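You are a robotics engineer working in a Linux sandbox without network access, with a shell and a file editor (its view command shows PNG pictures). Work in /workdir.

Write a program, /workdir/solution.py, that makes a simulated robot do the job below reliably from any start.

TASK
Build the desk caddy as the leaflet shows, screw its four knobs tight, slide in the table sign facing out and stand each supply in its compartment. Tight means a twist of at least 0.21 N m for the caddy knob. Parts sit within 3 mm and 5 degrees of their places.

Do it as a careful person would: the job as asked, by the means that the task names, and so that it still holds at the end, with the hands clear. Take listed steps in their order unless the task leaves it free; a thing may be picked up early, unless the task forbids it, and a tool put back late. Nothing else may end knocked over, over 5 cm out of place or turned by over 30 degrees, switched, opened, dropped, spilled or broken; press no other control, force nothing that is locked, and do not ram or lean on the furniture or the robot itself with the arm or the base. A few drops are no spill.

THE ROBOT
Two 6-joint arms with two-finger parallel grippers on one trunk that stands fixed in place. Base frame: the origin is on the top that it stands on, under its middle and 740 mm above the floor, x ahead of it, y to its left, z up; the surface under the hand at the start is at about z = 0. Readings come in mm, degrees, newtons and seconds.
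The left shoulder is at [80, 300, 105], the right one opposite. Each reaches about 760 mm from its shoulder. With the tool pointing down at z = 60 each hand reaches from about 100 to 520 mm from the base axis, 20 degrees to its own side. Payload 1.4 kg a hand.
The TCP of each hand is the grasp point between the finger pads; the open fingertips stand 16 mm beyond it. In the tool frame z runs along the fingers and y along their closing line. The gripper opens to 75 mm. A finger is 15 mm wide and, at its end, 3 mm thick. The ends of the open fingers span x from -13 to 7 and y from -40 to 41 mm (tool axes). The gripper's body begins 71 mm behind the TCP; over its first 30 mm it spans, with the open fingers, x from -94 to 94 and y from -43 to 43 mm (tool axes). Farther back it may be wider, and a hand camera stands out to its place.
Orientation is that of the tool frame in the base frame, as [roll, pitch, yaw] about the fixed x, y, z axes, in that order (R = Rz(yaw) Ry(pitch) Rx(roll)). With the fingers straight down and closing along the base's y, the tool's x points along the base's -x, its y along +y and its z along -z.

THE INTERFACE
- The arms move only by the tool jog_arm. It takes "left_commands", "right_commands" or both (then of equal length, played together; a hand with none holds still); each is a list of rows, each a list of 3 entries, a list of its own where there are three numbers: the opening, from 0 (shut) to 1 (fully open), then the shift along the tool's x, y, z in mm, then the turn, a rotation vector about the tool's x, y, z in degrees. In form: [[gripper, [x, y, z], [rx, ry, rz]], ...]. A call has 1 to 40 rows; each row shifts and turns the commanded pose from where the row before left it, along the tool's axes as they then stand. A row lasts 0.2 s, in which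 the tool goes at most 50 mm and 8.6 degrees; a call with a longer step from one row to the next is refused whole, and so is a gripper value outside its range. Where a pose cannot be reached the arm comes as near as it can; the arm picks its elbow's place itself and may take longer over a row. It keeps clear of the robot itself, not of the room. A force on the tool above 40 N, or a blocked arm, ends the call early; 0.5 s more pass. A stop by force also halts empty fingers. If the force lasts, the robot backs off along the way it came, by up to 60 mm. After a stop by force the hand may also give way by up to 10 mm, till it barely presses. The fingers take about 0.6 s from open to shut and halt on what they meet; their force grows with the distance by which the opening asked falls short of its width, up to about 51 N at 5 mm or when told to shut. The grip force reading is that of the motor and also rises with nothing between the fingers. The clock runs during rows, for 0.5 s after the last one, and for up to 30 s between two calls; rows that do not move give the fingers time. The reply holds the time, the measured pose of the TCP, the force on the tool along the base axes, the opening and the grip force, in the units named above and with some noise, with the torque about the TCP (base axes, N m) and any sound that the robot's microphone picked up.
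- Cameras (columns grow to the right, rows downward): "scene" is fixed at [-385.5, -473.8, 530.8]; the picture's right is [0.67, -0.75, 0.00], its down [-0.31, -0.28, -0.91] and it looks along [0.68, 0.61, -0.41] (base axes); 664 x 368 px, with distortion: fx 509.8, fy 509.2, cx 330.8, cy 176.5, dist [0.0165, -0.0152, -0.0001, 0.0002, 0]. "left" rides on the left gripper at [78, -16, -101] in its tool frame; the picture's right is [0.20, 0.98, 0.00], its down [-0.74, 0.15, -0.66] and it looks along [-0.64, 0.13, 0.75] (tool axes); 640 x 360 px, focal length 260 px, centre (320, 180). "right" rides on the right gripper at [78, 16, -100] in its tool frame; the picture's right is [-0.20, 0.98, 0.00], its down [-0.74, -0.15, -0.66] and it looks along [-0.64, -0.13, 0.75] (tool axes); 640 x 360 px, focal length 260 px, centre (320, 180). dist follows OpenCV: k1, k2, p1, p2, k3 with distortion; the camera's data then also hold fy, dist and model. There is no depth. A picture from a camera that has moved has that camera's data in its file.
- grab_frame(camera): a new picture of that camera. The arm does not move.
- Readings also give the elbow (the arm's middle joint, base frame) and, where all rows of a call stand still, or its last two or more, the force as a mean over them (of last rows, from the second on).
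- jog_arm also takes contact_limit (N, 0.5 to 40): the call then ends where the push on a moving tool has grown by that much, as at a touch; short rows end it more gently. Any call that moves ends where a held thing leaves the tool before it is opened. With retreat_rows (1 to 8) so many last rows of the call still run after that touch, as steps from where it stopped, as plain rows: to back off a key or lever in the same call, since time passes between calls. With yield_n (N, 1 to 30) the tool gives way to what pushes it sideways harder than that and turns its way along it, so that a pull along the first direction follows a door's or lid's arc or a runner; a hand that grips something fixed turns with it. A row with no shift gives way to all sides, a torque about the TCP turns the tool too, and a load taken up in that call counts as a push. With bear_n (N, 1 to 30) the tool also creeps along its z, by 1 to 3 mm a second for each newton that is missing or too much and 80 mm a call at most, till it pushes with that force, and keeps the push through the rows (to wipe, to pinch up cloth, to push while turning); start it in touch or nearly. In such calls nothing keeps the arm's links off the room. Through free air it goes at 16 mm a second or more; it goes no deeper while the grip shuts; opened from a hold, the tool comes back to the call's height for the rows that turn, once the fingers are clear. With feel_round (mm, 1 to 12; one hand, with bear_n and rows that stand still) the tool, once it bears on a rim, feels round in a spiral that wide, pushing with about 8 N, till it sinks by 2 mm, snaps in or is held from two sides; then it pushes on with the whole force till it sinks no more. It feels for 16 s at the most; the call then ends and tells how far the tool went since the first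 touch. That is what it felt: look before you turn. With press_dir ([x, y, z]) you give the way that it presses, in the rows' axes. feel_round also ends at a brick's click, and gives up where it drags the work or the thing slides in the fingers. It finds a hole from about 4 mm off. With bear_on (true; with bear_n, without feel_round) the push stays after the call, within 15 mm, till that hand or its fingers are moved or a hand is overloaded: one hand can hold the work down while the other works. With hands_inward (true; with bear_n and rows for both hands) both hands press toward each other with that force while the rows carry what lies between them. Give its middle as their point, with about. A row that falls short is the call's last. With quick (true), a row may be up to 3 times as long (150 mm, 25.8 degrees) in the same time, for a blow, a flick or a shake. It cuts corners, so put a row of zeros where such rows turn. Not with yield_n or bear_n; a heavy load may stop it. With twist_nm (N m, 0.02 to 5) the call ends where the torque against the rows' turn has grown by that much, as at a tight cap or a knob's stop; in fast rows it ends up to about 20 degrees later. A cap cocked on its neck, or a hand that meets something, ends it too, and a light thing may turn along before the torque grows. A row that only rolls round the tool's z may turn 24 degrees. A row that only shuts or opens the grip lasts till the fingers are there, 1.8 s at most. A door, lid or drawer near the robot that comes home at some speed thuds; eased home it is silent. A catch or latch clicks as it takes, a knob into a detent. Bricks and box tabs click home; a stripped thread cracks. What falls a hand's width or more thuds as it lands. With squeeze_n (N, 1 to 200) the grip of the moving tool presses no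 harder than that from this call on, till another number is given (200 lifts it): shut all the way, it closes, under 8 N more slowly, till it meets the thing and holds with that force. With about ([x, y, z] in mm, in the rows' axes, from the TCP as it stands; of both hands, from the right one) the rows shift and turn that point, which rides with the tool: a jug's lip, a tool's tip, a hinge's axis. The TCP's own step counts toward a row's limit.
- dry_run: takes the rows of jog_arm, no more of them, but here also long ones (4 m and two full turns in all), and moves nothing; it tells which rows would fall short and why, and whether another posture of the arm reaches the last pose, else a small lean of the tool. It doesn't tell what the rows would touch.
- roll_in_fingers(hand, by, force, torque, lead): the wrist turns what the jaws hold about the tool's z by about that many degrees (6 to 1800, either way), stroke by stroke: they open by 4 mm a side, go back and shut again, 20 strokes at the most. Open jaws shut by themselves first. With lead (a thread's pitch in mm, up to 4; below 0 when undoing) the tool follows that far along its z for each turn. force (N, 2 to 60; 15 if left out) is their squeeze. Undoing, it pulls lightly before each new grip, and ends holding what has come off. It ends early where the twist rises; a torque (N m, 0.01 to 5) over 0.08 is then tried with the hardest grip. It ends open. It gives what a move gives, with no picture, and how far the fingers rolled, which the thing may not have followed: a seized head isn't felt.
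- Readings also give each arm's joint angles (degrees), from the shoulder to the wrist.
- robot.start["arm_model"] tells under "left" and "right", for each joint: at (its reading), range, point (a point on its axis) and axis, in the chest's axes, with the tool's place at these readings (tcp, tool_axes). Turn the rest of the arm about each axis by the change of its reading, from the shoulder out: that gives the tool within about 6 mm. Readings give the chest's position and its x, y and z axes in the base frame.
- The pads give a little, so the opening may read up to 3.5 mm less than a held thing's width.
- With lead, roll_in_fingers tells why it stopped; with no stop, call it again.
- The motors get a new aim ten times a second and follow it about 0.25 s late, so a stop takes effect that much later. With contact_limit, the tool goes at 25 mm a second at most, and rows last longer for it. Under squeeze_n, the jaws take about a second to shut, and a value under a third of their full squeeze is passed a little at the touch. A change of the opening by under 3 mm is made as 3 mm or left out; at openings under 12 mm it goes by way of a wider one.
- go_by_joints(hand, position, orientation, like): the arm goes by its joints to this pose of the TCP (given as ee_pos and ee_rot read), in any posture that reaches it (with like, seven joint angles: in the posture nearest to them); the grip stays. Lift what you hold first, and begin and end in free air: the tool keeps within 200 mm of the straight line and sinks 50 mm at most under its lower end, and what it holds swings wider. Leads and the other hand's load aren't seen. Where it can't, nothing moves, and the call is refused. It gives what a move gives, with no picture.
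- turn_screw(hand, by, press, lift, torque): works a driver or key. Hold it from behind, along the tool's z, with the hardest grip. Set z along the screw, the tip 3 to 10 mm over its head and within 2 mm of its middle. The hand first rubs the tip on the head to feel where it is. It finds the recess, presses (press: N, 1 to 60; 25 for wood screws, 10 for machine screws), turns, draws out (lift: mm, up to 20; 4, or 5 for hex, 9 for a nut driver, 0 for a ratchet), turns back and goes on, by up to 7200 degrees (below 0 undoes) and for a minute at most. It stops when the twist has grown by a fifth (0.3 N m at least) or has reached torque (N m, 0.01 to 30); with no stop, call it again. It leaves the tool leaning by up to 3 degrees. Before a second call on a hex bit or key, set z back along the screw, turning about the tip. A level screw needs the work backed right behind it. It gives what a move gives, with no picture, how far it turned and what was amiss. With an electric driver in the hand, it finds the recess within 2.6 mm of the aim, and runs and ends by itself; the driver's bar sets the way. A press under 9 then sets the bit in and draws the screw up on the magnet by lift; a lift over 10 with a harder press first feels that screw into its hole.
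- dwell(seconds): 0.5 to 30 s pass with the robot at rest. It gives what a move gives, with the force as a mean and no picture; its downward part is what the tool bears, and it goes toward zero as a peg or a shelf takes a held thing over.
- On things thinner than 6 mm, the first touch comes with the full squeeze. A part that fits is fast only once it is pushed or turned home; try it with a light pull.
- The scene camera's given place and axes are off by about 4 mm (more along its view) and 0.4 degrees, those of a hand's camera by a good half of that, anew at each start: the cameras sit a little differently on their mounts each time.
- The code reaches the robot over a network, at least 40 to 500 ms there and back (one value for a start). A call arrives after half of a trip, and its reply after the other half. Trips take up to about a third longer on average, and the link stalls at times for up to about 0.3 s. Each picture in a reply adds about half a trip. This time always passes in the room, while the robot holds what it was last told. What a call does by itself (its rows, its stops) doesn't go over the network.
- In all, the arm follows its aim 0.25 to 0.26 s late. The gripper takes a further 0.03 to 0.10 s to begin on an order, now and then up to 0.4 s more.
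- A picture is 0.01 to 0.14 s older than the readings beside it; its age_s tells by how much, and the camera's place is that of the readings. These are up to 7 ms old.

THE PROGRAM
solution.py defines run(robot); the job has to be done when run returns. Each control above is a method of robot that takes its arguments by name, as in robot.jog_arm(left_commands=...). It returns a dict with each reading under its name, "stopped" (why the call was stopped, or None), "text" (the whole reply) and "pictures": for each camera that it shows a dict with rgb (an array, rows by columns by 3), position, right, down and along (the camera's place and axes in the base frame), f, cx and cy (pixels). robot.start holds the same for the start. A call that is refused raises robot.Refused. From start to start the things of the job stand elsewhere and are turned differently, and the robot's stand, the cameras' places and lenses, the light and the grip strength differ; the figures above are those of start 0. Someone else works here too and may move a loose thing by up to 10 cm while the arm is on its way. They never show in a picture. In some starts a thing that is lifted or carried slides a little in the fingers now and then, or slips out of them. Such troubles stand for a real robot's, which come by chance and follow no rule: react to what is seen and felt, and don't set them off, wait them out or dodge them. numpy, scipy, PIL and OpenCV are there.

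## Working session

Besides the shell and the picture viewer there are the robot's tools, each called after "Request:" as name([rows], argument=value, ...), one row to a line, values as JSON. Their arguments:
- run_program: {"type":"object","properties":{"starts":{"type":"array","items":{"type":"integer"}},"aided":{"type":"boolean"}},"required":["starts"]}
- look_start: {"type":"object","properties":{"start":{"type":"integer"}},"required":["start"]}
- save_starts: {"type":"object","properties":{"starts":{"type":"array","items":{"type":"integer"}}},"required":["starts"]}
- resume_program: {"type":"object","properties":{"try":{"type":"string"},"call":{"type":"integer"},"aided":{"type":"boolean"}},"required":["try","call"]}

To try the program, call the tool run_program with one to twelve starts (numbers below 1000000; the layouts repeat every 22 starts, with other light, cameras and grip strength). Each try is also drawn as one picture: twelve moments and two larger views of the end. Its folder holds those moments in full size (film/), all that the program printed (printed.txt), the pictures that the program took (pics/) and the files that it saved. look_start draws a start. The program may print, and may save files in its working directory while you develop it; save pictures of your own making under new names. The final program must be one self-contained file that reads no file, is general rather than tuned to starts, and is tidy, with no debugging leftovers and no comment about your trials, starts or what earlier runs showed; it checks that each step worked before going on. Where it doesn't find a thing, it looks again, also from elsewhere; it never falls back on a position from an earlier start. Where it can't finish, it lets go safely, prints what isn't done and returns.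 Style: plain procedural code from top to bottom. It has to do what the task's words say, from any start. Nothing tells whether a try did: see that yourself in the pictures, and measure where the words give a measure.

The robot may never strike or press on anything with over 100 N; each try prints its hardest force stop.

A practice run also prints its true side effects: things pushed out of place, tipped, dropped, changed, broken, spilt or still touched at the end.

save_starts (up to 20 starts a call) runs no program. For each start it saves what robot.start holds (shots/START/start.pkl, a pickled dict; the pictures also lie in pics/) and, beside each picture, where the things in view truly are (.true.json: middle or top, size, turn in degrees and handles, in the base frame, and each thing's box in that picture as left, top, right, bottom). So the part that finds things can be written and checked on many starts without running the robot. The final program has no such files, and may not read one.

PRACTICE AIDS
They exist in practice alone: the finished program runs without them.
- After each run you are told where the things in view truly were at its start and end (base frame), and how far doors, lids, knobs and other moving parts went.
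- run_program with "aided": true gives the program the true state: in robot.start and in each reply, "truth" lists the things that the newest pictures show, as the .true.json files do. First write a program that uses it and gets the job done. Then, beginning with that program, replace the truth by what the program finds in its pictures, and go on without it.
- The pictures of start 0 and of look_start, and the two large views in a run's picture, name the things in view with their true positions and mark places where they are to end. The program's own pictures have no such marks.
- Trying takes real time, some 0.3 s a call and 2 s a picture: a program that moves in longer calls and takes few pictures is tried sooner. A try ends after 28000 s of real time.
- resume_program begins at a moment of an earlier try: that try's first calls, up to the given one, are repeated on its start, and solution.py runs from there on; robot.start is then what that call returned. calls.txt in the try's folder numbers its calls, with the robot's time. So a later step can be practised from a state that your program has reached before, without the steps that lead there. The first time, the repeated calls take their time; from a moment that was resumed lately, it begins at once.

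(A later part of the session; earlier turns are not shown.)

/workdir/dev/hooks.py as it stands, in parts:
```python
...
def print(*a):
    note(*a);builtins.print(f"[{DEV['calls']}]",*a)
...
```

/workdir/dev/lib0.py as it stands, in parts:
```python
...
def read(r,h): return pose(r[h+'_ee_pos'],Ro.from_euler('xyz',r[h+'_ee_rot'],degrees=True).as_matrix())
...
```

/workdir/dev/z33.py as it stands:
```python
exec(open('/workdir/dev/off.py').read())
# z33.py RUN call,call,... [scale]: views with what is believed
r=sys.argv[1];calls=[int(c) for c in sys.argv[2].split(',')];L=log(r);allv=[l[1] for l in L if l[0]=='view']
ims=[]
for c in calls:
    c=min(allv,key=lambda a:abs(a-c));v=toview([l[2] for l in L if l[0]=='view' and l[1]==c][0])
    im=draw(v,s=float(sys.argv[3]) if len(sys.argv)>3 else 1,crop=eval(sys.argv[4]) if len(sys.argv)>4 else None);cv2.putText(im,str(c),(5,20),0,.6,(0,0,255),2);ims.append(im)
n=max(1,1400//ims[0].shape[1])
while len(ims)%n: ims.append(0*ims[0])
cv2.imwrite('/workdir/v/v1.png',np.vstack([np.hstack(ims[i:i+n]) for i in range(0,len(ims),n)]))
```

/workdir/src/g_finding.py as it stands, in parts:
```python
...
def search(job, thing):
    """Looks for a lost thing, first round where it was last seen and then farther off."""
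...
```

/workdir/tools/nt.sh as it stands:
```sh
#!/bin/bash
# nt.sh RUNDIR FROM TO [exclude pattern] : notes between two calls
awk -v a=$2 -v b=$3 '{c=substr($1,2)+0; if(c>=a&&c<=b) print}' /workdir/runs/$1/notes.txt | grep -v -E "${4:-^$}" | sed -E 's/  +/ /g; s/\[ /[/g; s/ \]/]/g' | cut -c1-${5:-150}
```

View /workdir/v/v1.png

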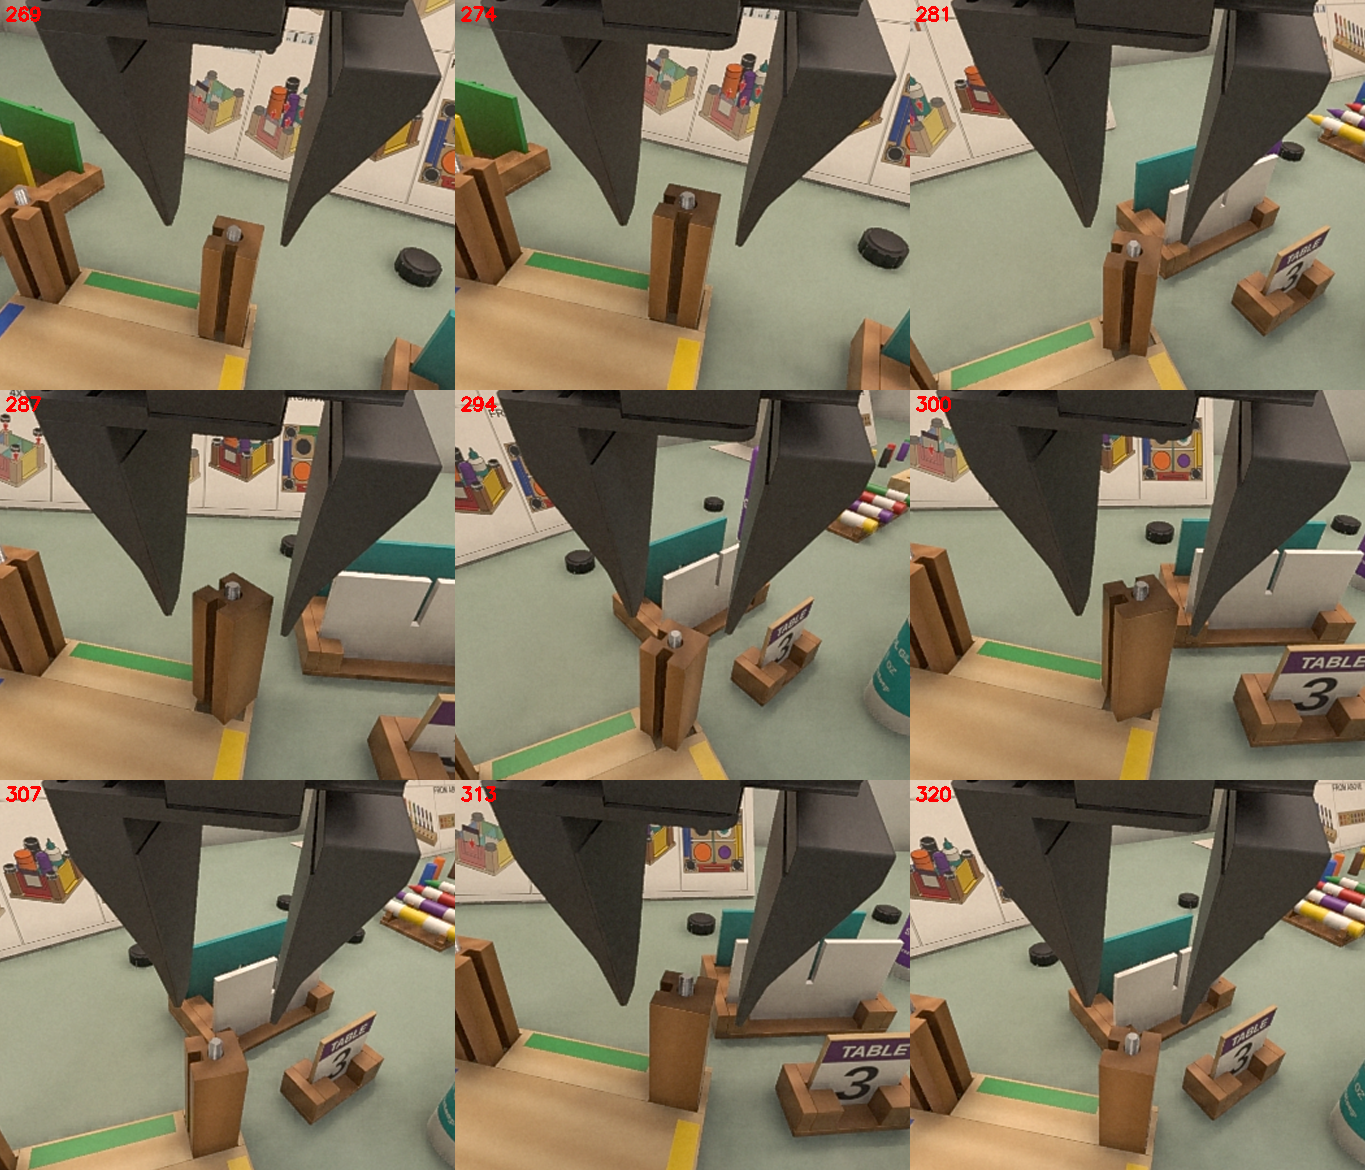

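```bash
cd /workdir && cat src/h_planning.py
```

```text
# ---------------------------------------------------------------- choosing hand, grasp and seat

EASY, HARDEST = 2.7, 14
WAY_OUT, WAY_BACK, SHORT, LIFT, STROKE_STEP, PRESS = 12, 28, 22, 18, 7.0, 17
CADDY_OUTLINE = np.array([(x, y, 8) for x in range(-70, 71, 20) for y in range(-70, 71, 20) if 70 in (abs(x), abs(y))], float)


def supposing(job, thing, **changes):
    """The job as it would be with the thing changed so, and that thing."""
    moved = dict(thing, **changes)
    things = [moved if t is thing else t for t in job["things"]]
    return dict(job, things=things, caddy=things[0]), moved


def tilt_of(tools):
    return np.degrees(np.arccos(np.clip(-tools[..., Z, Z], -1, 1)))


def failures_near(job, hand, q, degrees):
    """For each row of postures, how many of the earlier mishaps were this near to one of them."""
    return sum((np.abs(q - failed).max(2).min(1) < degrees for failed in job["failed at"][hand]), np.zeros(len(q)))


def forget_failures(job):
    job["failed at"] = {hand: [] for hand in SIDE}


def strain(job, hand, tools, width, ignore=None):
    """For each row of tool poses, how near it comes to the joints' limits, to things and to earlier mishaps; infinite if too near."""
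    q = joints_to_reach(job, hand, tools)
    room, gap, failures = joint_room(q).min(1), np.zeros(len(q)), failures_near(job, hand, q, 7)
    within = (room > 1) & (failures < 3)
    if within.any():
        gaps, heights = clearance(job, hand, q[within].reshape(-1, 6), width, ignore=ignore)
        gap[within] = np.minimum(gaps, 4 * heights).reshape(within.sum(), -1).min(1)
    chance = job["random"].uniform(0, min(job["troubles"], 4) / 2, len(q))
    near_limits = 1.5 * ramp(room, 16, 3) + 2 * ramp(room, 4, 1)
    near_things = (1 + job["troubles"]) * ramp(gap, 7 + min(job["troubles"], 4), 0)
    return np.where(gap > 0, near_limits + near_things + tilt_of(tools[:, 0]) / 50 + 2 * failures + chance, np.inf)


def eased(job, hand, tools, drop=0, room=6):
    """These tool poses, pitched about a point this far under the fingers where a joint would have less than this room."""
    pivot = -(np.expand_dims(drop, -1) * tools[..., Z, :3])[..., None, :]
    options = tools[..., None, :, :] @ pose(pivot, spin(Y, np.array([0, 4, -4, 8, -8, 12, -12, 16, -16, 21, -21.0]))) @ pose(-pivot)
    best = np.minimum(joint_room(joints_to_reach(job, hand, options)), room).argmax(-1)
    return np.take_along_axis(options, best[..., None, None, None], -3)[..., 0, :, :]


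def backed_off(job, hand, at, distance, drop=0):
    """Tool poses back from these along the fingers, and more upward where the camera hangs low under the hand."""
    upward = ramp(-at[..., Z, X], 0.55, 0.95)
    return eased(job, hand, at @ pose(-distance * np.stack([upward, 0 * upward, 1 - upward / 2], -1)), drop)


def drawn_up(job, hand, at, thing):
    """Tool poses after a thing is lifted and drawn back, away from the arm's root; one from a rack is only pitched about its foot."""
    out = (thing["pose"][:3, 3] - arm_root(hand)) * [1, 1, 0]
    away = pose(out / 4 * ramp(np.linalg.norm(out), 120, 90))
    return backed_off(job, hand, away @ raised(at, LIFT), 12, at[..., Z, 3] * thing["rack"])


def strain_to_take(job, hand, thing, grasps):
    at = thing["pose"] @ grasps
    before = backed_off(job, hand, at, thing["standoff"])
    eyes = (before @ job["mount"][hand])[:, None, :3, 3]
    sight_lines = eyes + np.linspace(0.3, 1, 20)[:, None] * (apply(thing["pose"], thing["marks"][0]) - eyes)
    hidden = ramp(gap_to_things(dict(job, racks=[]), sight_lines, np.zeros(20), thing), 12, 0)
    tools = np.stack([at, before, backed_off(job, hand, at, SHORT + 5), drawn_up(job, hand, at, thing)], 1)
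    lever = np.abs(grasps[:, Z, 3] - thing["marks"][0, Z]) * np.hypot(*thing["pose"][:2, Z])
    cost = strain(supposing(job, thing, margin=-3)[0], hand, tools, thing["opening"])
    return cost + hidden + askew(thing, grasps) / 8 + lever / 15


def waiting_poses(job, hand, thing, seated):
    """Tool poses over those with a thing in its seat: one where it is clear of the caddy's contents and may lean, one near the rim."""
    floor = thing["seats"][0][Z, 3]
    height = max(thing["entry"] + 20, job["caddy"]["model"]["bounds"][1][Z] + 10 - floor)
    return eased(job, hand, raised(seated, height), seated[..., Z, 3] - floor), raised(seated, thing["entry"] + 16)


def strain_to_seat(job, hand, thing, seats, grasps):
    """The strain for each seat with each grasp; the camera should see much of the caddy from over the seat."""
    tools, which = np.unique((seats[:, None] @ flattened(thing, grasps)).reshape(-1, 4, 4).round(5), axis=0, return_inverse=True)
    at, caddy = job["caddy"]["pose"] @ raised(tools, thing["release"]), job["caddy"]["pose"]
    over, near = waiting_poses(job, hand, thing, caddy @ tools)
    swung = [turned(raised(at, 25 * (n % 2)), angle) for n, angle in enumerate(thing["swing"] + thing["swing"][-1:])]
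    cost = strain(job, hand, np.stack([at, over, near] + swung, 1), thing["thickness"] + WAY_OUT)
    cost += ramp(np.linalg.norm(at[:, :2, 3] - arm_root(hand)[:2], axis=1), 380, 560)
    seen = sight_of(over @ job["mount"][hand], open_view(job, hand, thing["thickness"]), apply(caddy, CADDY_OUTLINE)) > 0
    cost += 2 * ramp(seen.mean(1), 0.5, 0.15) + np.where((tilt_of(at) > thing["steepest"]) | (seen.mean(1) < 0.15), np.inf, 0)
    return cost[which].reshape(len(seats), -1)


def is_in(thing):
    return thing["state"] in ("started", "built")


def free_seats(job, thing):
    taken = [t["seat"][:3, 3] for t in job["things"] if is_in(t) and t["name"] == thing["name"]]
    return np.array([s for s in thing["seats"] if all(np.linalg.norm(s[:3, 3] - place) > 20 for place in taken)])


def way_to_take(job, hand, thing, grasps):
    """The hand, the thing, those of the grasps by which it can take the thing, and their strain.

    The grasp in which a thing is held counts as the harder the more often it has failed.
    """
    if job["held"][hand]:
        return hand, thing, inv(thing["grip"])[None], np.full(1, 2.0 * thing["tries"])
    cost = strain_to_take(job, hand, thing, grasps)
    return hand, thing, grasps[np.isfinite(cost)], cost[np.isfinite(cost)]


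def ways_to_take(job, things, grasps="grasps"):
    """The ways in which the hands can take one of the things, the easiest first; a thing that is held goes before all."""
    pairs = [(hand, held) for hand, held in job["held"].items() if held] or [(hand, t) for hand in job["hands"] for t in things]
    ways = [way_to_take(job, hand, thing, thing[grasps]) for hand, thing in pairs]
    return sorted([way for way in ways if len(way[3])], key=lambda way: way[3].min())


def strain_left(job, thing):
    """How hard the last thing will be if it comes after this one, since the nearly full caddy has hardly a handle to slide it by."""
    left = [t for t in job["things"][1:] if not is_in(t) and t["name"] != thing["name"]]
    if len(left) != 1:
        return 0
    there = supposing(job, thing, state="loose", pose=job["caddy"]["pose"] @ thing["seats"][0], margin=0)[0]
    return np.clip(min(strain_to_seat(there, hand, left[0], left[0]["seats"], left[0]["grasps"]).min() for hand in job["hands"]) - 3, 0, 6)


def best_way(job, ways):
    """The least strain with which a thing can be built in, and the hand, thing, grasp and seat for it."""
    best = (np.inf,)
    for hand, thing, grasps, taking in ways:
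        if taking.min(initial=np.inf) < best[0]:
            seats = free_seats(job, thing)
            cost = taking + strain_to_seat(job, hand, thing, seats, grasps)
            cost += strain_left(job, thing) if cost.min() < best[0] else 0
            seat, grasp = np.unravel_index(cost.argmin(), cost.shape)
            if cost.min() < best[0]:
                best = (cost.min(), hand, thing, grasps[grasp], seats[seat])
    return best


def gap_on_table(job, points, ignore):
    """For each row of points near the table, the least gap to things, fixtures and whatever else lies about."""
    radii = np.zeros(points.shape[1])
    clutter = job["clutter"].query(points[..., :2])[0].min(1)
    return np.minimum.reduce([gap_to_things(job, points, radii, ignore), gap_to_fixtures(job, points, radii), clutter,
                              gap_to_balls(points, radii, COLUMN_BALLS[:, :3], COLUMN_BALLS[:, 3] + 25)])


def slide_path(start, goal):
    """Poses by which the caddy slides and turns from start to goal, both included."""
    shift, turn = (goal - start)[:3, 3], wrap(yaw_of(goal) - yaw_of(start))
    shares = np.linspace(0, 1, int(max(np.linalg.norm(shift) / 8, abs(turn) / 4)) + 2)
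    return pose(shares[:, None] * shift) @ turned(start, shares * turn)


def free_handles(job):
    """The hands and parts by which the caddy can be taken, with the grasps and their strain."""
    for hand in [hand for hand in job["hands"] if not job["held"][hand]]:
        for part in [t for t in job["things"] if t["state"] == "built" and len(t["handles"])]:
            grasps = part["seat"] @ part["handles"]
            at = job["caddy"]["pose"] @ grasps
            cost = strain(job, hand, np.stack([at, backed_off(job, hand, at, part["standoff"])], 1), part["opening"])
            if np.isfinite(cost).any():
                yield hand, part, grasps[np.isfinite(cost)], cost[np.isfinite(cost)]


def best_handle(job, handles, goal):
    """The least strain with which the caddy can be slid to the goal, and the hand, part and grasp for it."""
    caddy, best = job["caddy"], (np.inf,)
    path = slide_path(caddy["pose"], goal)
    gaps = gap_on_table(job, apply(path, CADDY_OUTLINE), caddy)
    if gaps.min() < min(10, gaps[0] - 1):
        return best
    for hand, part, grasps, taking in handles:
        along = np.concatenate([path[::3], [goal, raised(goal, 50)]]) @ grasps[:, None]
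        cost = taking + strain(job, hand, along, part["opening"], caddy)
        if cost.min() < best[0]:
            best = (cost.min(), hand, part, grasps[cost.argmin()])
    return best


def best_slide(job, strain_there, limit, least=0.0):
    """The best new pose for the caddy if, with the trouble of getting there, it makes a strain less than the limit."""
    caddy, handles, best = job["caddy"], list(free_handles(job)), None
    goals = shifted(caddy["pose"], 70, 35, range(-150, 151, 30 if limit < HARDEST / 2 else 15))
    steps = offset(caddy["pose"], goals)
    trouble = 1 + np.linalg.norm(steps[:, :2], axis=1) / 50 + np.abs(steps[:, 5]) / 120
    for n in np.argsort(trouble)[1:]:
        if trouble[n] + least > limit:
            break
        handle = best_handle(job, handles, goals[n])
        if np.isfinite(handle[0]):
            cost = trouble[n] + handle[0] / 3 + strain_there(supposing(job, caddy, pose=goals[n])[0])
            if cost < limit:
                limit, best = cost - 0.3, handle[1:] + (goals[n],)
    return limit, best


def strain_with_relay(job, things):
    """The least strain with which one of the things can be taken and, in another grasp if need be, built in."""
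    for _, thing, _, taking in ways_to_take(job, things)[:1]:
        grasps = thing["grasps"]
        return taking.min() + best_way(job, [(hand, thing, grasps, np.zeros(len(grasps))) for hand in job["hands"]])[0]
    return np.inf


def free_spots(job, thing, count, lying=False):
    """Poses for the thing: in its rack, or on bare parts of the table, drawn by chance."""
    if thing["rack"]:
        return turned(levelled(thing["taken at"], thing["rest"]), [0, 180])
    places = job["random"].uniform([40, -750, 0], [400, 750, 0], (40 * count, 3))
    places = places[gap_on_table(job, places[:, None] + [0, 0, 15], thing) > 55 + 30 * lying][:count]
    return pose(places, spin(Z, job["random"].uniform(0, 360, len(places)))) @ centred(thing, thing["rests"][lying])


def best_relay(job, ways, strain_there, limit, lying=False):
    """The best spot to put a thing on if, with the trouble of getting it there, that makes a strain less than the limit."""
    best = None
    for hand, thing, grasps, taking in [way for way in ways if job["held"][way[0]] or not way[1]["rack"]][:2]:
        spots = free_spots(job, thing, 300, lying)
        for spot in spots[np.argsort(np.linalg.norm((spots - job["caddy"]["pose"])[:, :2, 3], axis=1))[:150]]:
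            there, moved = supposing(dict(job, held=dict.fromkeys(SIDE)), thing, pose=spot)
            bringing = 2 + taking * (not job["held"][hand]) + strain_to_take(there, hand, moved, flattened(thing, grasps))
            if bringing.min() + 0.5 < limit:
                cost = bringing.min() + strain_there(there, moved)
                if cost < limit:
                    limit, best = cost - 0.3, (hand, thing, grasps[bringing.argmin()], spot)
    return limit, best


def strain_to_go_on(job, thing):
    return strain_with_relay(job, [thing])


def may_take(hand, q, width, room, gap):
    """Whether these postures keep this room to the joints' limits and this gap to the robot's own zones."""
    return (joint_room(q) > room) & (gap_to_zones(hand, q, width) > gap)


def best_stroke(job, knob):
    """The strain of the longest clockwise stroke round a knob on its stud, and the hand, knob and grasps along it."""
    grasps, strokes = turned(raised(knob["seat"] @ knob["grasps"][0], 1), np.arange(360, -360, -STROKE_STEP)), []
    tools = job["caddy"]["pose"] @ grasps
    for hand in job["hands"]:
        free = np.isfinite(strain(job, hand, np.stack([tools, raised(tools, knob["standoff"])], 1), knob["opening"]))
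        for force, width, room in ((0, knob["thickness"] + WAY_BACK, 9), (PRESS, knob["thickness"], 4)):
            q = pressing(job, hand, tools, force)
            free &= may_take(hand, q, width, room, 9) & (failures_near(job, hand, q[:, None], 12) == 0)
        strokes += [(50 / len(grasps[stretch]) + 0.4 * (hand != job["at work"]), hand, knob, grasps[stretch])
                    for stretch in ndimage.find_objects(ndimage.label(free)[0]) if len(grasps[stretch]) > 7]
    return min(strokes, key=lambda stroke: stroke[0], default=(np.inf,))


def tightening_plans(job, knobs):
    """Plans toward tightening the first of the knobs, the best last."""
    limit, *stroke = best_stroke(job, knobs[0])
    slide = best_slide(job, lambda there: best_stroke(there, knobs[0])[0], min(limit, HARDEST), 2)[1] if limit > 5 else None
    return [(tighten, stroke), (slide_caddy, slide)]


def easier_plans(job, ways, limit):
    """Plans to slide the caddy or to stand a thing elsewhere after which it is built in with less strain, the best last."""
    def after_slide(there):
        return best_way(there, [way_to_take(there, *way[:3]) for way in ways[:2]])[0]

    def after_relay(there, moved):
        return best_way(there, ways_to_take(there, [moved]))[0]

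    limit, slide = best_slide(job, after_slide, limit, ways[0][3].min())
    return [(slide_caddy, slide), (relay, best_relay(job, ways, after_relay, limit)[1])]


def clearing_plans(job, things):
    """Plans to get the caddy or a neighbour out of the way to one of the things, the best last."""
    def afterwards(there, *_):
        return strain_with_relay(there, things)

    neighbours = [t for t in standing_things(job)[1:] if t["name"] != things[0]["name"]
                  and np.linalg.norm((t["pose"] - things[0]["pose"])[:2, 3]) < 160]
    limit, slide = best_slide(job, afterwards, min(afterwards(job), HARDEST) + job["troubles"], 3)
    return [(slide_caddy, slide), (relay, best_relay(job, ways_to_take(job, neighbours), afterwards, limit)[1])]


def building_plans(job, things):
    """Plans toward building in one of the things, the best last."""
    ways = ways_to_take(job, things)
    limit, *way = best_way(job, ways)
    note("direct", things[0]["name"], limit)
    return [(build, way)] + (easier_plans(job, ways, min(limit, HARDEST)) if ways and limit > EASY else [])


def turning_plans(job, things):
    """A plan to lay one of the things that lies on its side where it can be stood up."""
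    ways = [way for way in ways_to_take(job, things, "overhand") if is_lying(way[1])]
    return [(relay, best_relay(job, ways, strain_to_go_on, HARDEST + 6, lying=True)[1])]


def thinning_plans(job, things):
    """A plan to stand what is nearest to the caddy or to the first of the things farther off."""
    def distance(thing):
        return min(np.linalg.norm(apply(t["pose"], middle)[:2] - thing["pose"][:2, 3]) - size
                   for t, middle, size in ((job["caddy"], np.zeros(3), 70), (things[0], things[0]["marks"][0], 0)))

    neighbours = [t for t in standing_things(job)[1:] if t is not things[0] and distance(t) < 130]
    ways = sorted(ways_to_take(job, neighbours), key=lambda way: distance(way[1]))
    return [(relay, best_relay(job, ways, lambda _, moved: 0 if distance(moved) > 130 else np.inf, HARDEST + 6)[1])]


def choose(job, things):
    """What to do next toward building in one of these things: a function and its arguments.

    Any other thing that a hand holds or that lies on the base is stood on the table first.
    Where there is no plan, postures that failed are allowed again and the things are now and then looked for anew.
    """
    started = [t for t in things if t["state"] == "started"]
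    on_base = [t for t in standing_things(job) if is_lying(t) and grounded(job, apply(t["pose"], t["marks"]))[:, Z].any()]
    strays = [way for way in ways_to_take(job, on_base) if all(way[1] is not t for t in things)]
    if strays:
        planners = [lambda *_: [(relay, best_relay(job, strays, strain_to_go_on, HARDEST)[1])]]
    else:
        planners = [tightening_plans] if started else [building_plans, clearing_plans, turning_plans]
    for planner in planners + [thinning_plans] * (job["troubles"] > 2):
        for action, plan in reversed(planner(job, started or things)):
            if plan:
                note("choice", planner.__name__, action.__name__, plan[0], plan[1]["name"], *((tilt_of(plan[2]), plan[3][:3, 3], yaw_of(plan[3] @ inv(plan[1]["rest"]))) if len(plan) > 3 else [len(plan[2])]))
                return action, plan
    forget_failures(job)
    for thing in things:
        if thing["state"] == "loose" and job["troubles"] % 4 == 1:
            thing["state"] = "lost"
    raise RuntimeError(f"no hand can get on with the {things[0]['name']}")
```

```bash
cd /workdir && python3 - <<'E'
import glob,re,collections
C=collections.defaultdict(list)
for f in sorted(glob.glob('/workdir/runs/0[56]*/notes.txt')):
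    L=open(f).read().split('\n')
    for i,l in enumerate(L):
        m=re.search(r'choice \w+ slide_caddy (\w+) ([a-z ]+) ([\d.]+)',l)
        if m:
            w=None;d=None
            for k in L[i+1:]:
                if 'CHECKPOINT' in k: break
                if 'width' in k: w=k.split()[-2]
                if w and 'locate caddy' in k: d=[float(x) for x in re.search(r'\[([^\]]*)\]$',k).group(1).split()]
            if d:
                n=m.group(2).split()[-1];C[n].append(abs(d[5]))
                if abs(d[5])>7: print(f.split('/')[-2],l.split()[0],m.groups(),w,d)
import numpy as np
for n,v in C.items(): print(n,len(v),np.percentile(v,[50,90,100]))
E
grep -n "FLOOR" src/b_models.py src/bb_kinds.py | head -8; grep -E "Trouble|choice|Not done" runs/064_start1022/notes.txt | sed -E 's/  +/ /g' | awk '{c=substr($1,2)+0; if(c>600) print}' | cut -c1-130
```

```text
050_start379 [1304 ('right', 'green wall', '10.0') 8.0 [4.53, 3.94, 1.63, -0.49, 0.49, 7.8]
051_start399 [1261 ('left', 'yellow wall', '10.0') 7.8 [2.9, 2.98, -1.66, -0.63, -0.33, -7.53]
055_start419 [1106 ('right', 'yellow wall', '10.0') 7.4 [0.86, 4.05, -0.34, -0.4, -0.03, -7.6]
055_start460 [1127 ('right', 'green wall', '10.0') 7.5 [-5.82, 0.97, -0.26, -0.19, -0.68, -8.44]
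057_start482 [1237 ('right', 'green wall', '10.0') 7.6 [3.82, 4.1, 0.07, -0.15, -0.37, 7.66]
064_start1023 [266 ('left', 'post', '15.0') 23.5 [39.92, -19.47, -0.35, -0.07, -0.7, 35.64]
064_start1023 [281 ('left', 'post', '15.0') 32.0 [42.07, -20.98, -0.62, 0.0, -0.73, 36.74]
064_start1023 [294 ('left', 'post', '15.0') 32.0 [31.17, -19.35, -0.32, 0.36, -0.47, 28.49]
post 96 [ 1.555  2.195 36.74 ]
wall 184 [1.095 4.    8.44 ]
src/b_models.py:77:STUD, FLOOR, POCKET_FLOOR, RIM = 54.0, 10.0, 6.6, 72.0
src/b_models.py:80:    [(-70, 70, -70, 70, 0, POCKET_FLOOR, WOOD)]
src/b_models.py:81:    + [b + (POCKET_FLOOR, FLOOR, WOOD) for b in ((-70, 70, -41.5, 41.5), (-41.5, 41.5, -70, 70), (-70, 70, 66.5, 70),
src/b_models.py:83:    + [(-36, 36, -68.2, -58, FLOOR, FLOOR + 0.1, RED), (58, 68.2, -36, 36, FLOOR, FLOOR + 0.1, YELLOW),
src/b_models.py:84:       (-36, 36, 58, 68.2, FLOOR, FLOOR + 0.1, GREEN), (-68.2, -58, -36, 36, FLOOR, FLOOR + 0.1, BLUE)],
src/b_models.py:85:    [(x, y, radius, z0, z1, OTHER) for x, y in CORNERS for radius, z0, z1 in ((2.7, POCKET_FLOOR, 72), (2.9, 72, 79.6))],
src/bb_kinds.py:51:    rests = [pose([0, 0, RACK_FLOOR * rack])] + [pose([0, 0, thickness / 2], spin(Y, 90))] * topples
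src/bb_kinds.py:68:    return dict(model=make_model([(-reach, reach, -14, 14, -RACK_FLOOR, 13, BROWN)], step=20), pose=plate["pose"], margin=0)
[605 893s] choice tightening_plans tighten right knob 19
[721 1087s] choice building_plans build left knob 0.0 [-54. -54. 72.6] 75.0
[754 1132s] choice tightening_plans tighten right knob 34
[820 1265s] choice building_plans relay right knob 20.0 [270.56 -18.93 0. ] 12.57
[836 1294s] Trouble: no hand can get on with the knob
[837 1300s] Trouble: no hand can get on with the knob
[860 1334s] Trouble: no hand can get on with the knob
[861 1339s] choice clearing_plans slide_caddy left blue wall 20.0 [ 132.31 -111.96 0.17] 52.95
[878 1365s] choice clearing_plans slide_caddy left blue wall 20.0 [ 133.76 -109.96 0.61] 21.27
[893 1387s] choice clearing_plans slide_caddy left blue wall 20.0 [ 132.8 -109.88 0.25] 52.72
[908 1408s] choice clearing_plans slide_caddy left yellow wall 20.0 [ 133.35 -108.41 0.52] -159.17
[923 1432s] choice clearing_plans slide_caddy left yellow wall 20.0 [ 135.32 -107.69 1. ] 172.67
[938 1453s] choice clearing_plans slide_caddy left blue wall 20.0 [ 136.93 -105.46 0.7 ] 25.02
[953 1476s] choice clearing_plans slide_caddy left blue wall 20.0 [ 137.36 -102.38 1.27] 52.48
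[968 1497s] choice clearing_plans slide_caddy left yellow wall 20.0 [ 137.66 -102.04 1.23] -159.36
[985 1523s] choice clearing_plans slide_caddy left blue wall 20.0 [139.48 -99.38 1.52] -6.96
[1001 1546s] choice clearing_plans slide_caddy left yellow wall 20.0 [ 141.36 -101.05 1.03] 145.0
[1014 1567s] choice clearing_plans slide_caddy left yellow wall 30.0 [ 142.27 -100.01 0.96] 177.45
[1030 1591s] choice clearing_plans slide_caddy left yellow wall 20.0 [144.28 -99.27 0.98] 146.08
[1044 1612s] choice clearing_plans slide_caddy left yellow wall 20.0 [ 144.96 -100.13 1.01] 118.19
[1059 1634s] choice clearing_plans slide_caddy left green wall 20.0 [145.28 -99.79 1.16] 90.28
[1074 1660s] choice clearing_plans slide_caddy left green wall 20.0 [145.12 -97.44 1.33] 62.86
[1089 1681s] choice clearing_plans slide_caddy left green wall 20.0 [145.22 -96.22 1.29] 35.51
[1104 1703s] choice clearing_plans slide_caddy left yellow wall 20.0 [145.37 -96.08 1.19] 7.96
[1119 1728s] choice clearing_plans slide_caddy left blue wall 10.0 [ 145.32 -101.8 0.76] 159.8
[1135 1752s] choice clearing_plans slide_caddy left blue wall 20.0 [144.81 -99.33 0.53] 131.52
[1150 1775s] choice clearing_plans slide_caddy left green wall 30.0 [145.66 -97.03 0.71] -76.7
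[1165 1800s] choice clearing_plans slide_caddy left green wall 20.0 [145.92 -98.33 0.75] -104.73
[1182 1824s] choice clearing_plans slide_caddy left blue wall 20.0 [145.99 -99.92 0.94] 48.03
[1198 1850s] choice clearing_plans slide_caddy left yellow wall 20.0 [145.66 -96.09 0.91] -160.2
[1211 1870s] choice clearing_plans slide_caddy left yellow wall 20.0 [147.67 -94.07 0.76] 171.88
[1226 1890s] choice clearing_plans slide_caddy left yellow wall 20.0 [148.12 -93.05 1.15] 143.82
[1241 1912s] choice clearing_plans slide_caddy left green wall 20.0 [145.69 -93.61 0.47] 115.66
[1256 1938s] choice clearing_plans slide_caddy left green wall 20.0 [146.07 -92.7 1.01] 148.47
[1271 1960s] choice clearing_plans slide_caddy left blue wall 20.0 [146.39 -90.87 1.21] 25.97
[1286 1989s] choice clearing_plans slide_caddy left yellow wall 20.0 [147.06 -86.04 0.35] 174.33
[1301 2012s] choice clearing_plans slide_caddy left yellow wall 20.0 [148.47 -86.25 1.07] -153.24
[1316 2033s] choice clearing_plans slide_caddy left yellow wall 20.0 [149.07 -86.43 0.65] -125.15
[1331 2054s] choice clearing_plans slide_caddy left blue wall 10.0 [151.18 -86.9 1.04] 83.01
[1346 2079s] choice clearing_plans slide_caddy left green wall 20.0 [153.07 -85.6 0.53] -68.72
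[1361 2105s] choice clearing_plans slide_caddy left green wall 38.0 [154.34 -83.57 0.96] -100.96
[1376 2128s] choice clearing_plans slide_caddy left green wall 20.0 [154.9 -85.33 0.76] -69.26
[1391 2150s] choice clearing_plans slide_caddy left green wall 20.0 [155.54 -84.2 0.83] -101.66
[1406 2172s] choice clearing_plans slide_caddy left blue wall 20.0 [157.35 -84.57 1.18] 50.74
[1420 2195s] choice clearing_plans slide_caddy left blue wall 20.0 [158.48 -85.16 0.48] 22.03
[1435 2217s] choice clearing_plans slide_caddy left yellow wall 20.0 [159.12 -84.14 0.63] 173.23
[1450 2240s] choice clearing_plans slide_caddy left yellow wall 20.0 [159.56 -82.17 0.4 ] 145.31
[1465 2263s] choice clearing_plans slide_caddy left green wall 20.0 [162.43 -78.51 0.26] 116.67
[1480 2288s] choice clearing_plans slide_caddy left green wall 20.0 [162.3 -78.37 0.9 ] 89.1
[1495 2310s] choice clearing_plans slide_caddy left green wall 30.0 [163.46 -77.48 1.03] 61.42
[1510 2334s] choice clearing_plans slide_caddy left green wall 10.0 [163.5 -78.64 0.85] 33.36
[1523 2355s] choice clearing_plans slide_caddy left yellow wall 20.0 [164.5 -75.84 0.75] 5.04
[1538 2380s] choice clearing_plans slide_caddy left yellow wall 30.0 [168.94 -78.45 0.81] -23.0
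[1554 2407s] choice clearing_plans slide_caddy left green wall 20.0 [170.2 -81.22 0.77] -51.63
[1567 2430s] choice clearing_plans slide_caddy left green wall 20.0 [171.7 -84.15 0.84] -79.5
[1580 2451s] choice clearing_plans slide_caddy left green wall 20.0 [174.98 -84.82 0.83] -107.26
[1596 2475s] choice clearing_plans slide_caddy left green wall 20.0 [176.92 -85.99 0.97] -74.92
[1611 2498s] choice clearing_plans slide_caddy left green wall 20.0 [173.7 -84.46 0.88] -107.51
[1627 2522s] choice clearing_plans slide_caddy left yellow wall 20.0 [173.85 -87.61 1.27] -135.38
[1640 2546s] choice clearing_plans slide_caddy left yellow wall 20.0 [174.54 -86.88 1.38] -163.4
[1658 2572s] choice clearing_plans slide_caddy left blue wall 20.0 [175.8 -83.73 1.11] -10.94
[1673 2594s] choice clearing_plans slide_caddy left yellow wall 20.0 [177.89 -85.8 0.63] -158.68
[1686 2615s] choice clearing_plans slide_caddy left yellow wall 20.0 [178.17 -87.49 0.61] 169.33
```

```bash
cd /workdir && bash tools/nt.sh 064_start1022 818 862 "lag|signs|line up" 140 | head -60; python3 dev/z33.py 064_start1022 825,828,830,832,835,860 2 "(320,170,115,90)"; sed -n 1,119p src/bb_kinds.py
```

```text
[820 1265s] locate caddy 0.85 0.81 [1.51 -0.63 0.41 0.36 0.09 -1.89]
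[820 1265s] CHECKPOINT before knob
[820 1265s] direct knob inf
[820 1265s] choice building_plans relay right knob 20.0 [270.56 -18.93 0.] 12.57
[824 1281s] locate knob 0.85 0.66 [0.54 1.73 -1.93 -0.42 0.17 -0.]
[825 1281s] reach miss [3.71 1.97 -16.84 0.21 -0.32 -0.09]
[827 1284s] locate knob 0.61 0.63 [0.51 3.14 -5.9 0.72 -0.31 -0.]
[827 1284s] reach miss [4.16 1.95 -5.63 -1. 0.48 -0.19]
[829 1286s] locate knob 0.57 0.6 [0.09 -0.06 -0.85 -0.17 0.07 -0.]
[829 1286s] reach miss [0.44 0.85 -0.87 0.36 0.22 0.02]
[830 1288s] settle [0.18 0.01 -4.62 0.13 -0.2 0.12]
[831 1289s] settle [0.24 0.19 -4.38 0.11 -0.1 -0.07]
[832 1289s] locate knob 0.34 0.69 [-0.73 -3.38 0.13 -0.29 0. 0.]
[832 1289s] at grasp [0.24 0.19 -4.38 0.11 -0.1 -0.07]
[833 1291s] width 26.0 27.6
[836 1294s] in hand knob 0.31 0.57 [0.03 0.81 5.1 16.03 8.47 -0.12] [0.03 0.81 5.1 16.03 8.47 -0.12]
[836 1294s] CHECKPOINT before knob
[836 1294s] direct knob inf
[836 1294s] Trouble: no hand can get on with the knob
[837 1300s] CHECKPOINT before knob
[837 1300s] direct knob inf
[837 1300s] Trouble: no hand can get on with the knob
[838 1304s] CHECKPOINT before knob
[860 1334s] likely knob 0.86 [236. -364.] 0.0
[860 1334s] likely knob 0.63 [680. -250.] 0.0
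[860 1334s] likely knob 0.47 [368. -676.] 0.0
[860 1334s] likely knob 0.29 [-10. -604.] 0.0
[860 1334s] likely knob 0.29 [248. -496.] 0.0
[860 1334s] likely knob 0.24 [206. -226.] 0.0
[860 1334s] likely knob 0.24 [62. -466.] 0.0
[860 1334s] likely knob 0.23 [350. -556.] 0.0
[860 1334s] likely knob 0.23 [-94. -286.] 0.0
[860 1334s] locate knob 0.94 0.92 [-2.94 4.74 0.48 0.65 0.11 0.]
[860 1334s] locate knob 0.94 0.86 [0.32 -0.48 0.71 0.12 -0.16 -0.]
[860 1334s] locate knob 0.94 0.87 [1.1 -4.16 -2.84 0.08 0.2 0.]
[860 1334s] locate knob 0.92 0.92 [-3.45 -4.97 -1.01 0.37 -0.32 -0.]
[860 1334s] locate knob 0.89 0.92 [-2.97 -3.4 -1.47 0.33 -0.14 0.]
[860 1334s] locate knob 0.9 0.9 [-0.05 -2.64 -1.83 0.41 -0.02 0.]
[860 1334s] confirm knob [233.04 -364.18] [0.86 0.81 0.81 0.85 0.82 0.81]
[860 1334s] locate knob 0.52 0.36 [-5.14 11.86 1.24 0.09 -0.26 0.]
[860 1334s] confirm knob [674.86 -238.14] [0.19]
[860 1334s] locate knob 0.32 0.94 [13.65 35.52 0.71 -0.24 0.03 0.]
[860 1334s] confirm knob [368. -676.] [0]
[860 1334s] locate knob 0.0 0.0 [15.5 14. 0. 0. 0. 0.]
[860 1334s] locate knob 0.13 1.0 [-15.52 2.78 0.24 -0.01 0.01 -0.]
[860 1334s] confirm knob [-10. -604.] [0 0]
[860 1334s] locate knob 0.51 0.13 [4.64 -17.47 -0.22 0.06 -0.15 -0.]
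[860 1334s] locate knob 0.57 0.04 [0.29 -26.06 -1.09 -0.09 0.03 -0.]
[860 1334s] confirm knob [248. -496.] [0 0]
[860 1334s] locate knob 0.21 0.04 [-17.21 -11.74 -0.1 -0.01 -0.2 -0.]
[860 1334s] locate knob 0.35 0.04 [-23.19 -10.05 -0.26 -0.17 -0.06 -0.]
[860 1334s] locate knob 0.43 0.02 [-13.59 -9.13 0.51 -0.09 -0.05 0.]
[860 1334s] confirm knob [206. -226.] [0 0 0]
[860 1334s] locate knob 0.0 0.0 [-4. 8. 0. 0. 0. 0.]
[860 1334s] locate knob 0.2 0.95 [-4.19 16.16 -0.06 0.01 0.06 -0.]
[860 1334s] locate knob 0.26 0.72 [13.54 -21.78 0.24 0.02 0.09 0.]
[860 1334s] locate knob 0.0 0.0 [8. -16. 0. 0. 0. 0.]
[860 1334s] locate knob 0.0 0.0 [8. -8. 0. 0. 0. 0.]
[860 1334s] confirm knob [62. -466.] [0 0 0 0 0]
[860 1334s] locate knob 0.32 0.92 [10.81 -14.93 -0.06 0.1 0.09 0.]
# ---------------------------------------------------------------- the parts and supplies

def grasp_at(point, yaw=0, tilt=0, back=0):
    """The tool's pose in a thing's frame, with the middle of the pads at this point or back from it."""
    return pose(point, spin(Z, yaw) @ spin(Y, -tilt) @ DOWN) @ pose([2, 0, -back])


def grasps_round(height, step, tilts=(-55, -45, -30, -15, 0, 15, 30, 45, 55, 62)):
    return [grasp_at([0, 0, height], yaw, tilt, 9 * (abs(tilt) > 40)) for yaw in range(0, 360, step) for tilt in tilts]


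def leaning(grasps, degrees):
    """The grasps with the hand leaning out of the pads' plane, about the fingertips."""
    tips, across = pose((grasps @ [0, 0, 12, 1])[..., :3]), np.cross([0, 0, 1], grasps[..., :3, Y])
    return tips @ pose(R=Rotation.from_rotvec(across * np.expand_dims(degrees, -1), degrees=True).as_matrix()) @ inv(tips) @ grasps


def is_round(thing):
    return len(thing["model"]["low"]) == 0


def flattened(thing, grasps):
    """The grasps as they are once the thing has turned to lie flat between the pads."""
    grasps = leaning(grasps, np.degrees(np.arcsin(grasps[..., Z, Y])))
    turn = 0.0 if is_round(thing) else wrap(np.degrees(np.arctan2(grasps[..., Y, Y], grasps[..., X, Y])), 90)
    return pose(R=spin(Z, -turn)) @ grasps


def askew(thing, grasps):
    """By how many degrees the thing has to turn between the closing pads."""
    return np.degrees(np.linalg.norm((grasps - flattened(thing, grasps))[..., :3, Y], axis=-1))


def grasps_across(height, xs=(0,), y=0, centred=False, tilts=(10, 20, 30)):
    """Grasps by the faces of a plate; a centred one has the fingers' broad part in the middle, not their pads."""
    return [upright(x, y, 0, yaw) @ grasp_at([(0.32 * tilt - 9.9) * centred, 0, height], 0, tilt)
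            for x in xs for yaw in (0, 180) for tilt in (tilts if centred else (-15, 0, *tilts))]


def kind(name, model, marks, grasps, thickness, seats, entry, count=1, look_alike=1,
         rack=False, topples=False, handles=(), squeeze=200, steepest=35, swing=(), release=0, slack=1.8, margin=0, way_in=20):
    """What is known about one kind of thing.

    marks are points inside it, and look_alike counts the turns at which it looks much the same.
    It is found standing, in a rack or by itself, or, if it topples, also on its side, to be turned by an overhand grasp.
    seats are its places in the caddy; it begins to go in at entry above them and is let go within slack of release.
    There the hand may tilt by steepest and must be able to turn by swing.
    handles are grasps by which it can move the caddy once it is built in.
    A hand that passes it keeps off by margin more than usual; one that takes it comes opened by way_in more than it is thick.
    """
    rests = [pose([0, 0, RACK_FLOOR * rack])] + [pose([0, 0, thickness / 2], spin(Y, 90))] * topples
    return dict(name=name, model=model, marks=np.array(marks, float), colours=set(model["colours"]) - {OTHER},
                grasps=np.array(grasps), overhand=np.array(grasps_round(marks[0][Z] - 5, 180, (-104, -90, -76, 76, 90, 104))),
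                thickness=thickness, opening=thickness + way_in, seats=np.array(seats), entry=entry, count=count,
                signs=np.zeros(look_alike), rack=rack, rests=rests, handles=np.array(handles),
                squeeze=squeeze, steepest=steepest, swing=swing, release=release, slack=slack, margin=margin,
                standoff=model["bounds"][1][Z] - grasps[0][Z, 3] + 42)


def centred(thing, rest):
    """The thing resting so, with its first mark over the origin."""
    return pose(apply(rest, thing["marks"][0]) * [-1, -1, 0]) @ rest


def rack_of(plate):
    """The part of a rack in which this plate stands."""
    reach = plate["model"]["bounds"][1][X] + 8
    return dict(model=make_model([(-reach, reach, -14, 14, -RACK_FLOOR, 13, BROWN)], step=20), pose=plate["pose"], margin=0)


def plate_marks(middle=44):
    return [(0, 0, middle)] + [(x, 0, z) for x in (-40, -15, 15, 40) for z in (36, 52)]


def wall_kind(name, colour, turn, grasps):
    handles = grasps_across(56, (-24, 24), centred=True, tilts=(0, 5, 10, 20, 30, 38)) if colour != RED else ()
    return kind(name + " wall", WALL[colour], plate_marks(), grasps, 8.8, [upright(0, 0, 0, turn) @ upright(0, -STUD, FLOOR)],
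                62.6, look_alike=2, rack=True, handles=handles)


def supply_kind(name, model, colour, height, x, y):
    return kind(name, model, [(0, 0, z) for z in (55, 20, 32, 44, 98)],
                grasps_round(height, 15) + grasps_round(56, 180, (-62, -55, -45, 45, 55, 62)),
                2 * model["cylinders"][:, 2].max(), [upright(x, y, FLOOR, turn) for turn in range(0, 360, 15)], 62,
                topples=True, squeeze=15, slack=6, margin=5) | {"colours": {colour}}


RACK_FLOOR = 5.0
RACK_MARKS = [(x, y, 4) for x in (-22, 0, 22) for y in (-8, 8)]
POSTS = [kind("post", POST, [(0, 0, z) for z in (45, 30, 56)] + [(x, y, 50) for x in (-8, 8) for y in (-8, 8)],
              grasps_round(56, 90) + [grasp_at([0, 0, 59], yaw + turn, tilt, back) for yaw in range(0, 360, 90) for turn in (0, -12, 12)
                                      for tilt, back in ((-30, 13), (-35, 13), (-40, 13), (30, 4), (50, 4), (58, 4))],
              24, [upright(x, y, POCKET_FLOOR, 90 * k) for k, (x, y) in enumerate(CORNERS)], 73.5,
              count=4, look_alike=4, topples=True, handles=grasps_round(56, 90, (-30, -15, 0, 15, 30, 45)))]
WALLS = [wall_kind("red", RED, 0, grasps_across(53.5, y=2.2, centred=True))] + [
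    wall_kind(name, colour, turn, grasps_across(46, y=2.2)) for name, colour, turn in
    (("yellow", YELLOW, 90), ("green", GREEN, 180), ("blue", BLUE, 270))]
LOWERS = [kind("lower divider", LOWER, plate_marks(24), grasps_across(44), 4,
               [upright(0, 0, FLOOR, turn) for turn in (0, 180)], 62, rack=True)]
UPPERS = [kind("upper divider", UPPER, plate_marks(), grasps_across(50, (-25, 25), centred=True), 4,
               [upright(0, 0, FLOOR, turn) for turn in (90, 270)], 62, rack=True)]
KNOBS = [kind("knob", KNOB, [(0, 0, 8)] + [(x, y, 7) for x in (-6, 6) for y in (-6, 6)],
              [grasp_at([0, 0, height], yaw, tilt, 12) @ pose([-2, 0, 0]) for yaw in range(0, 360, 15)
               for tilt, height in ((0, 8), (20, 8), (40, 8), (-20, 9), (-30, 10), (-40, 11))], 27.6,
              [upright(x, y, RIM + 0.6, turn) for x, y in CORNERS for turn in range(0, 360, 15)], 7.4,
              count=4, steepest=5, swing=(-25, -50, -75, -100))]
SIGNS = [kind("table sign", SIGN, [(x, 0, z) for x in (0, -17, 17) for z in (42, 28)],
              [grasp_at([0, 0, 34], yaw, tilt, 17) @ pose([-4, 0, 0]) for yaw in (0, 180) for tilt in (-15, 0, 15, 30)]
              + [leaning(upright(0, 0, 0, yaw) @ grasp_at([x, 0, z], 0, tilt, 16), lean) for x, z in ((0, 41), (10, 41), (18, 42))
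                 for yaw in (0, 180) for tilt in (-22, -28, -34, -39) for lean in (-9, -6, 0, 6, 9)], 3,
              [upright(0, -58.45, 38)], 34.3, look_alike=2, rack=True, steepest=42, release=4, way_in=9)]
SUPPLIES = [supply_kind("glue bottle", BOTTLE, TEAL, 82, 25, 25),
            supply_kind("crayon tube", CRAYONS, ORANGE, 88, -25, -25),
            supply_kind("glue stick", STICK, PURPLE, 95, 25, -25),
            supply_kind("pencil tube", PENCILS, BLACK, 98, -25, 25)]
STEPS = [POSTS, WALLS, LOWERS, UPPERS, KNOBS, SIGNS] + [[supply] for supply in SUPPLIES]
KINDS = SUPPLIES + WALLS + UPPERS + LOWERS + SIGNS + POSTS + KNOBS
```

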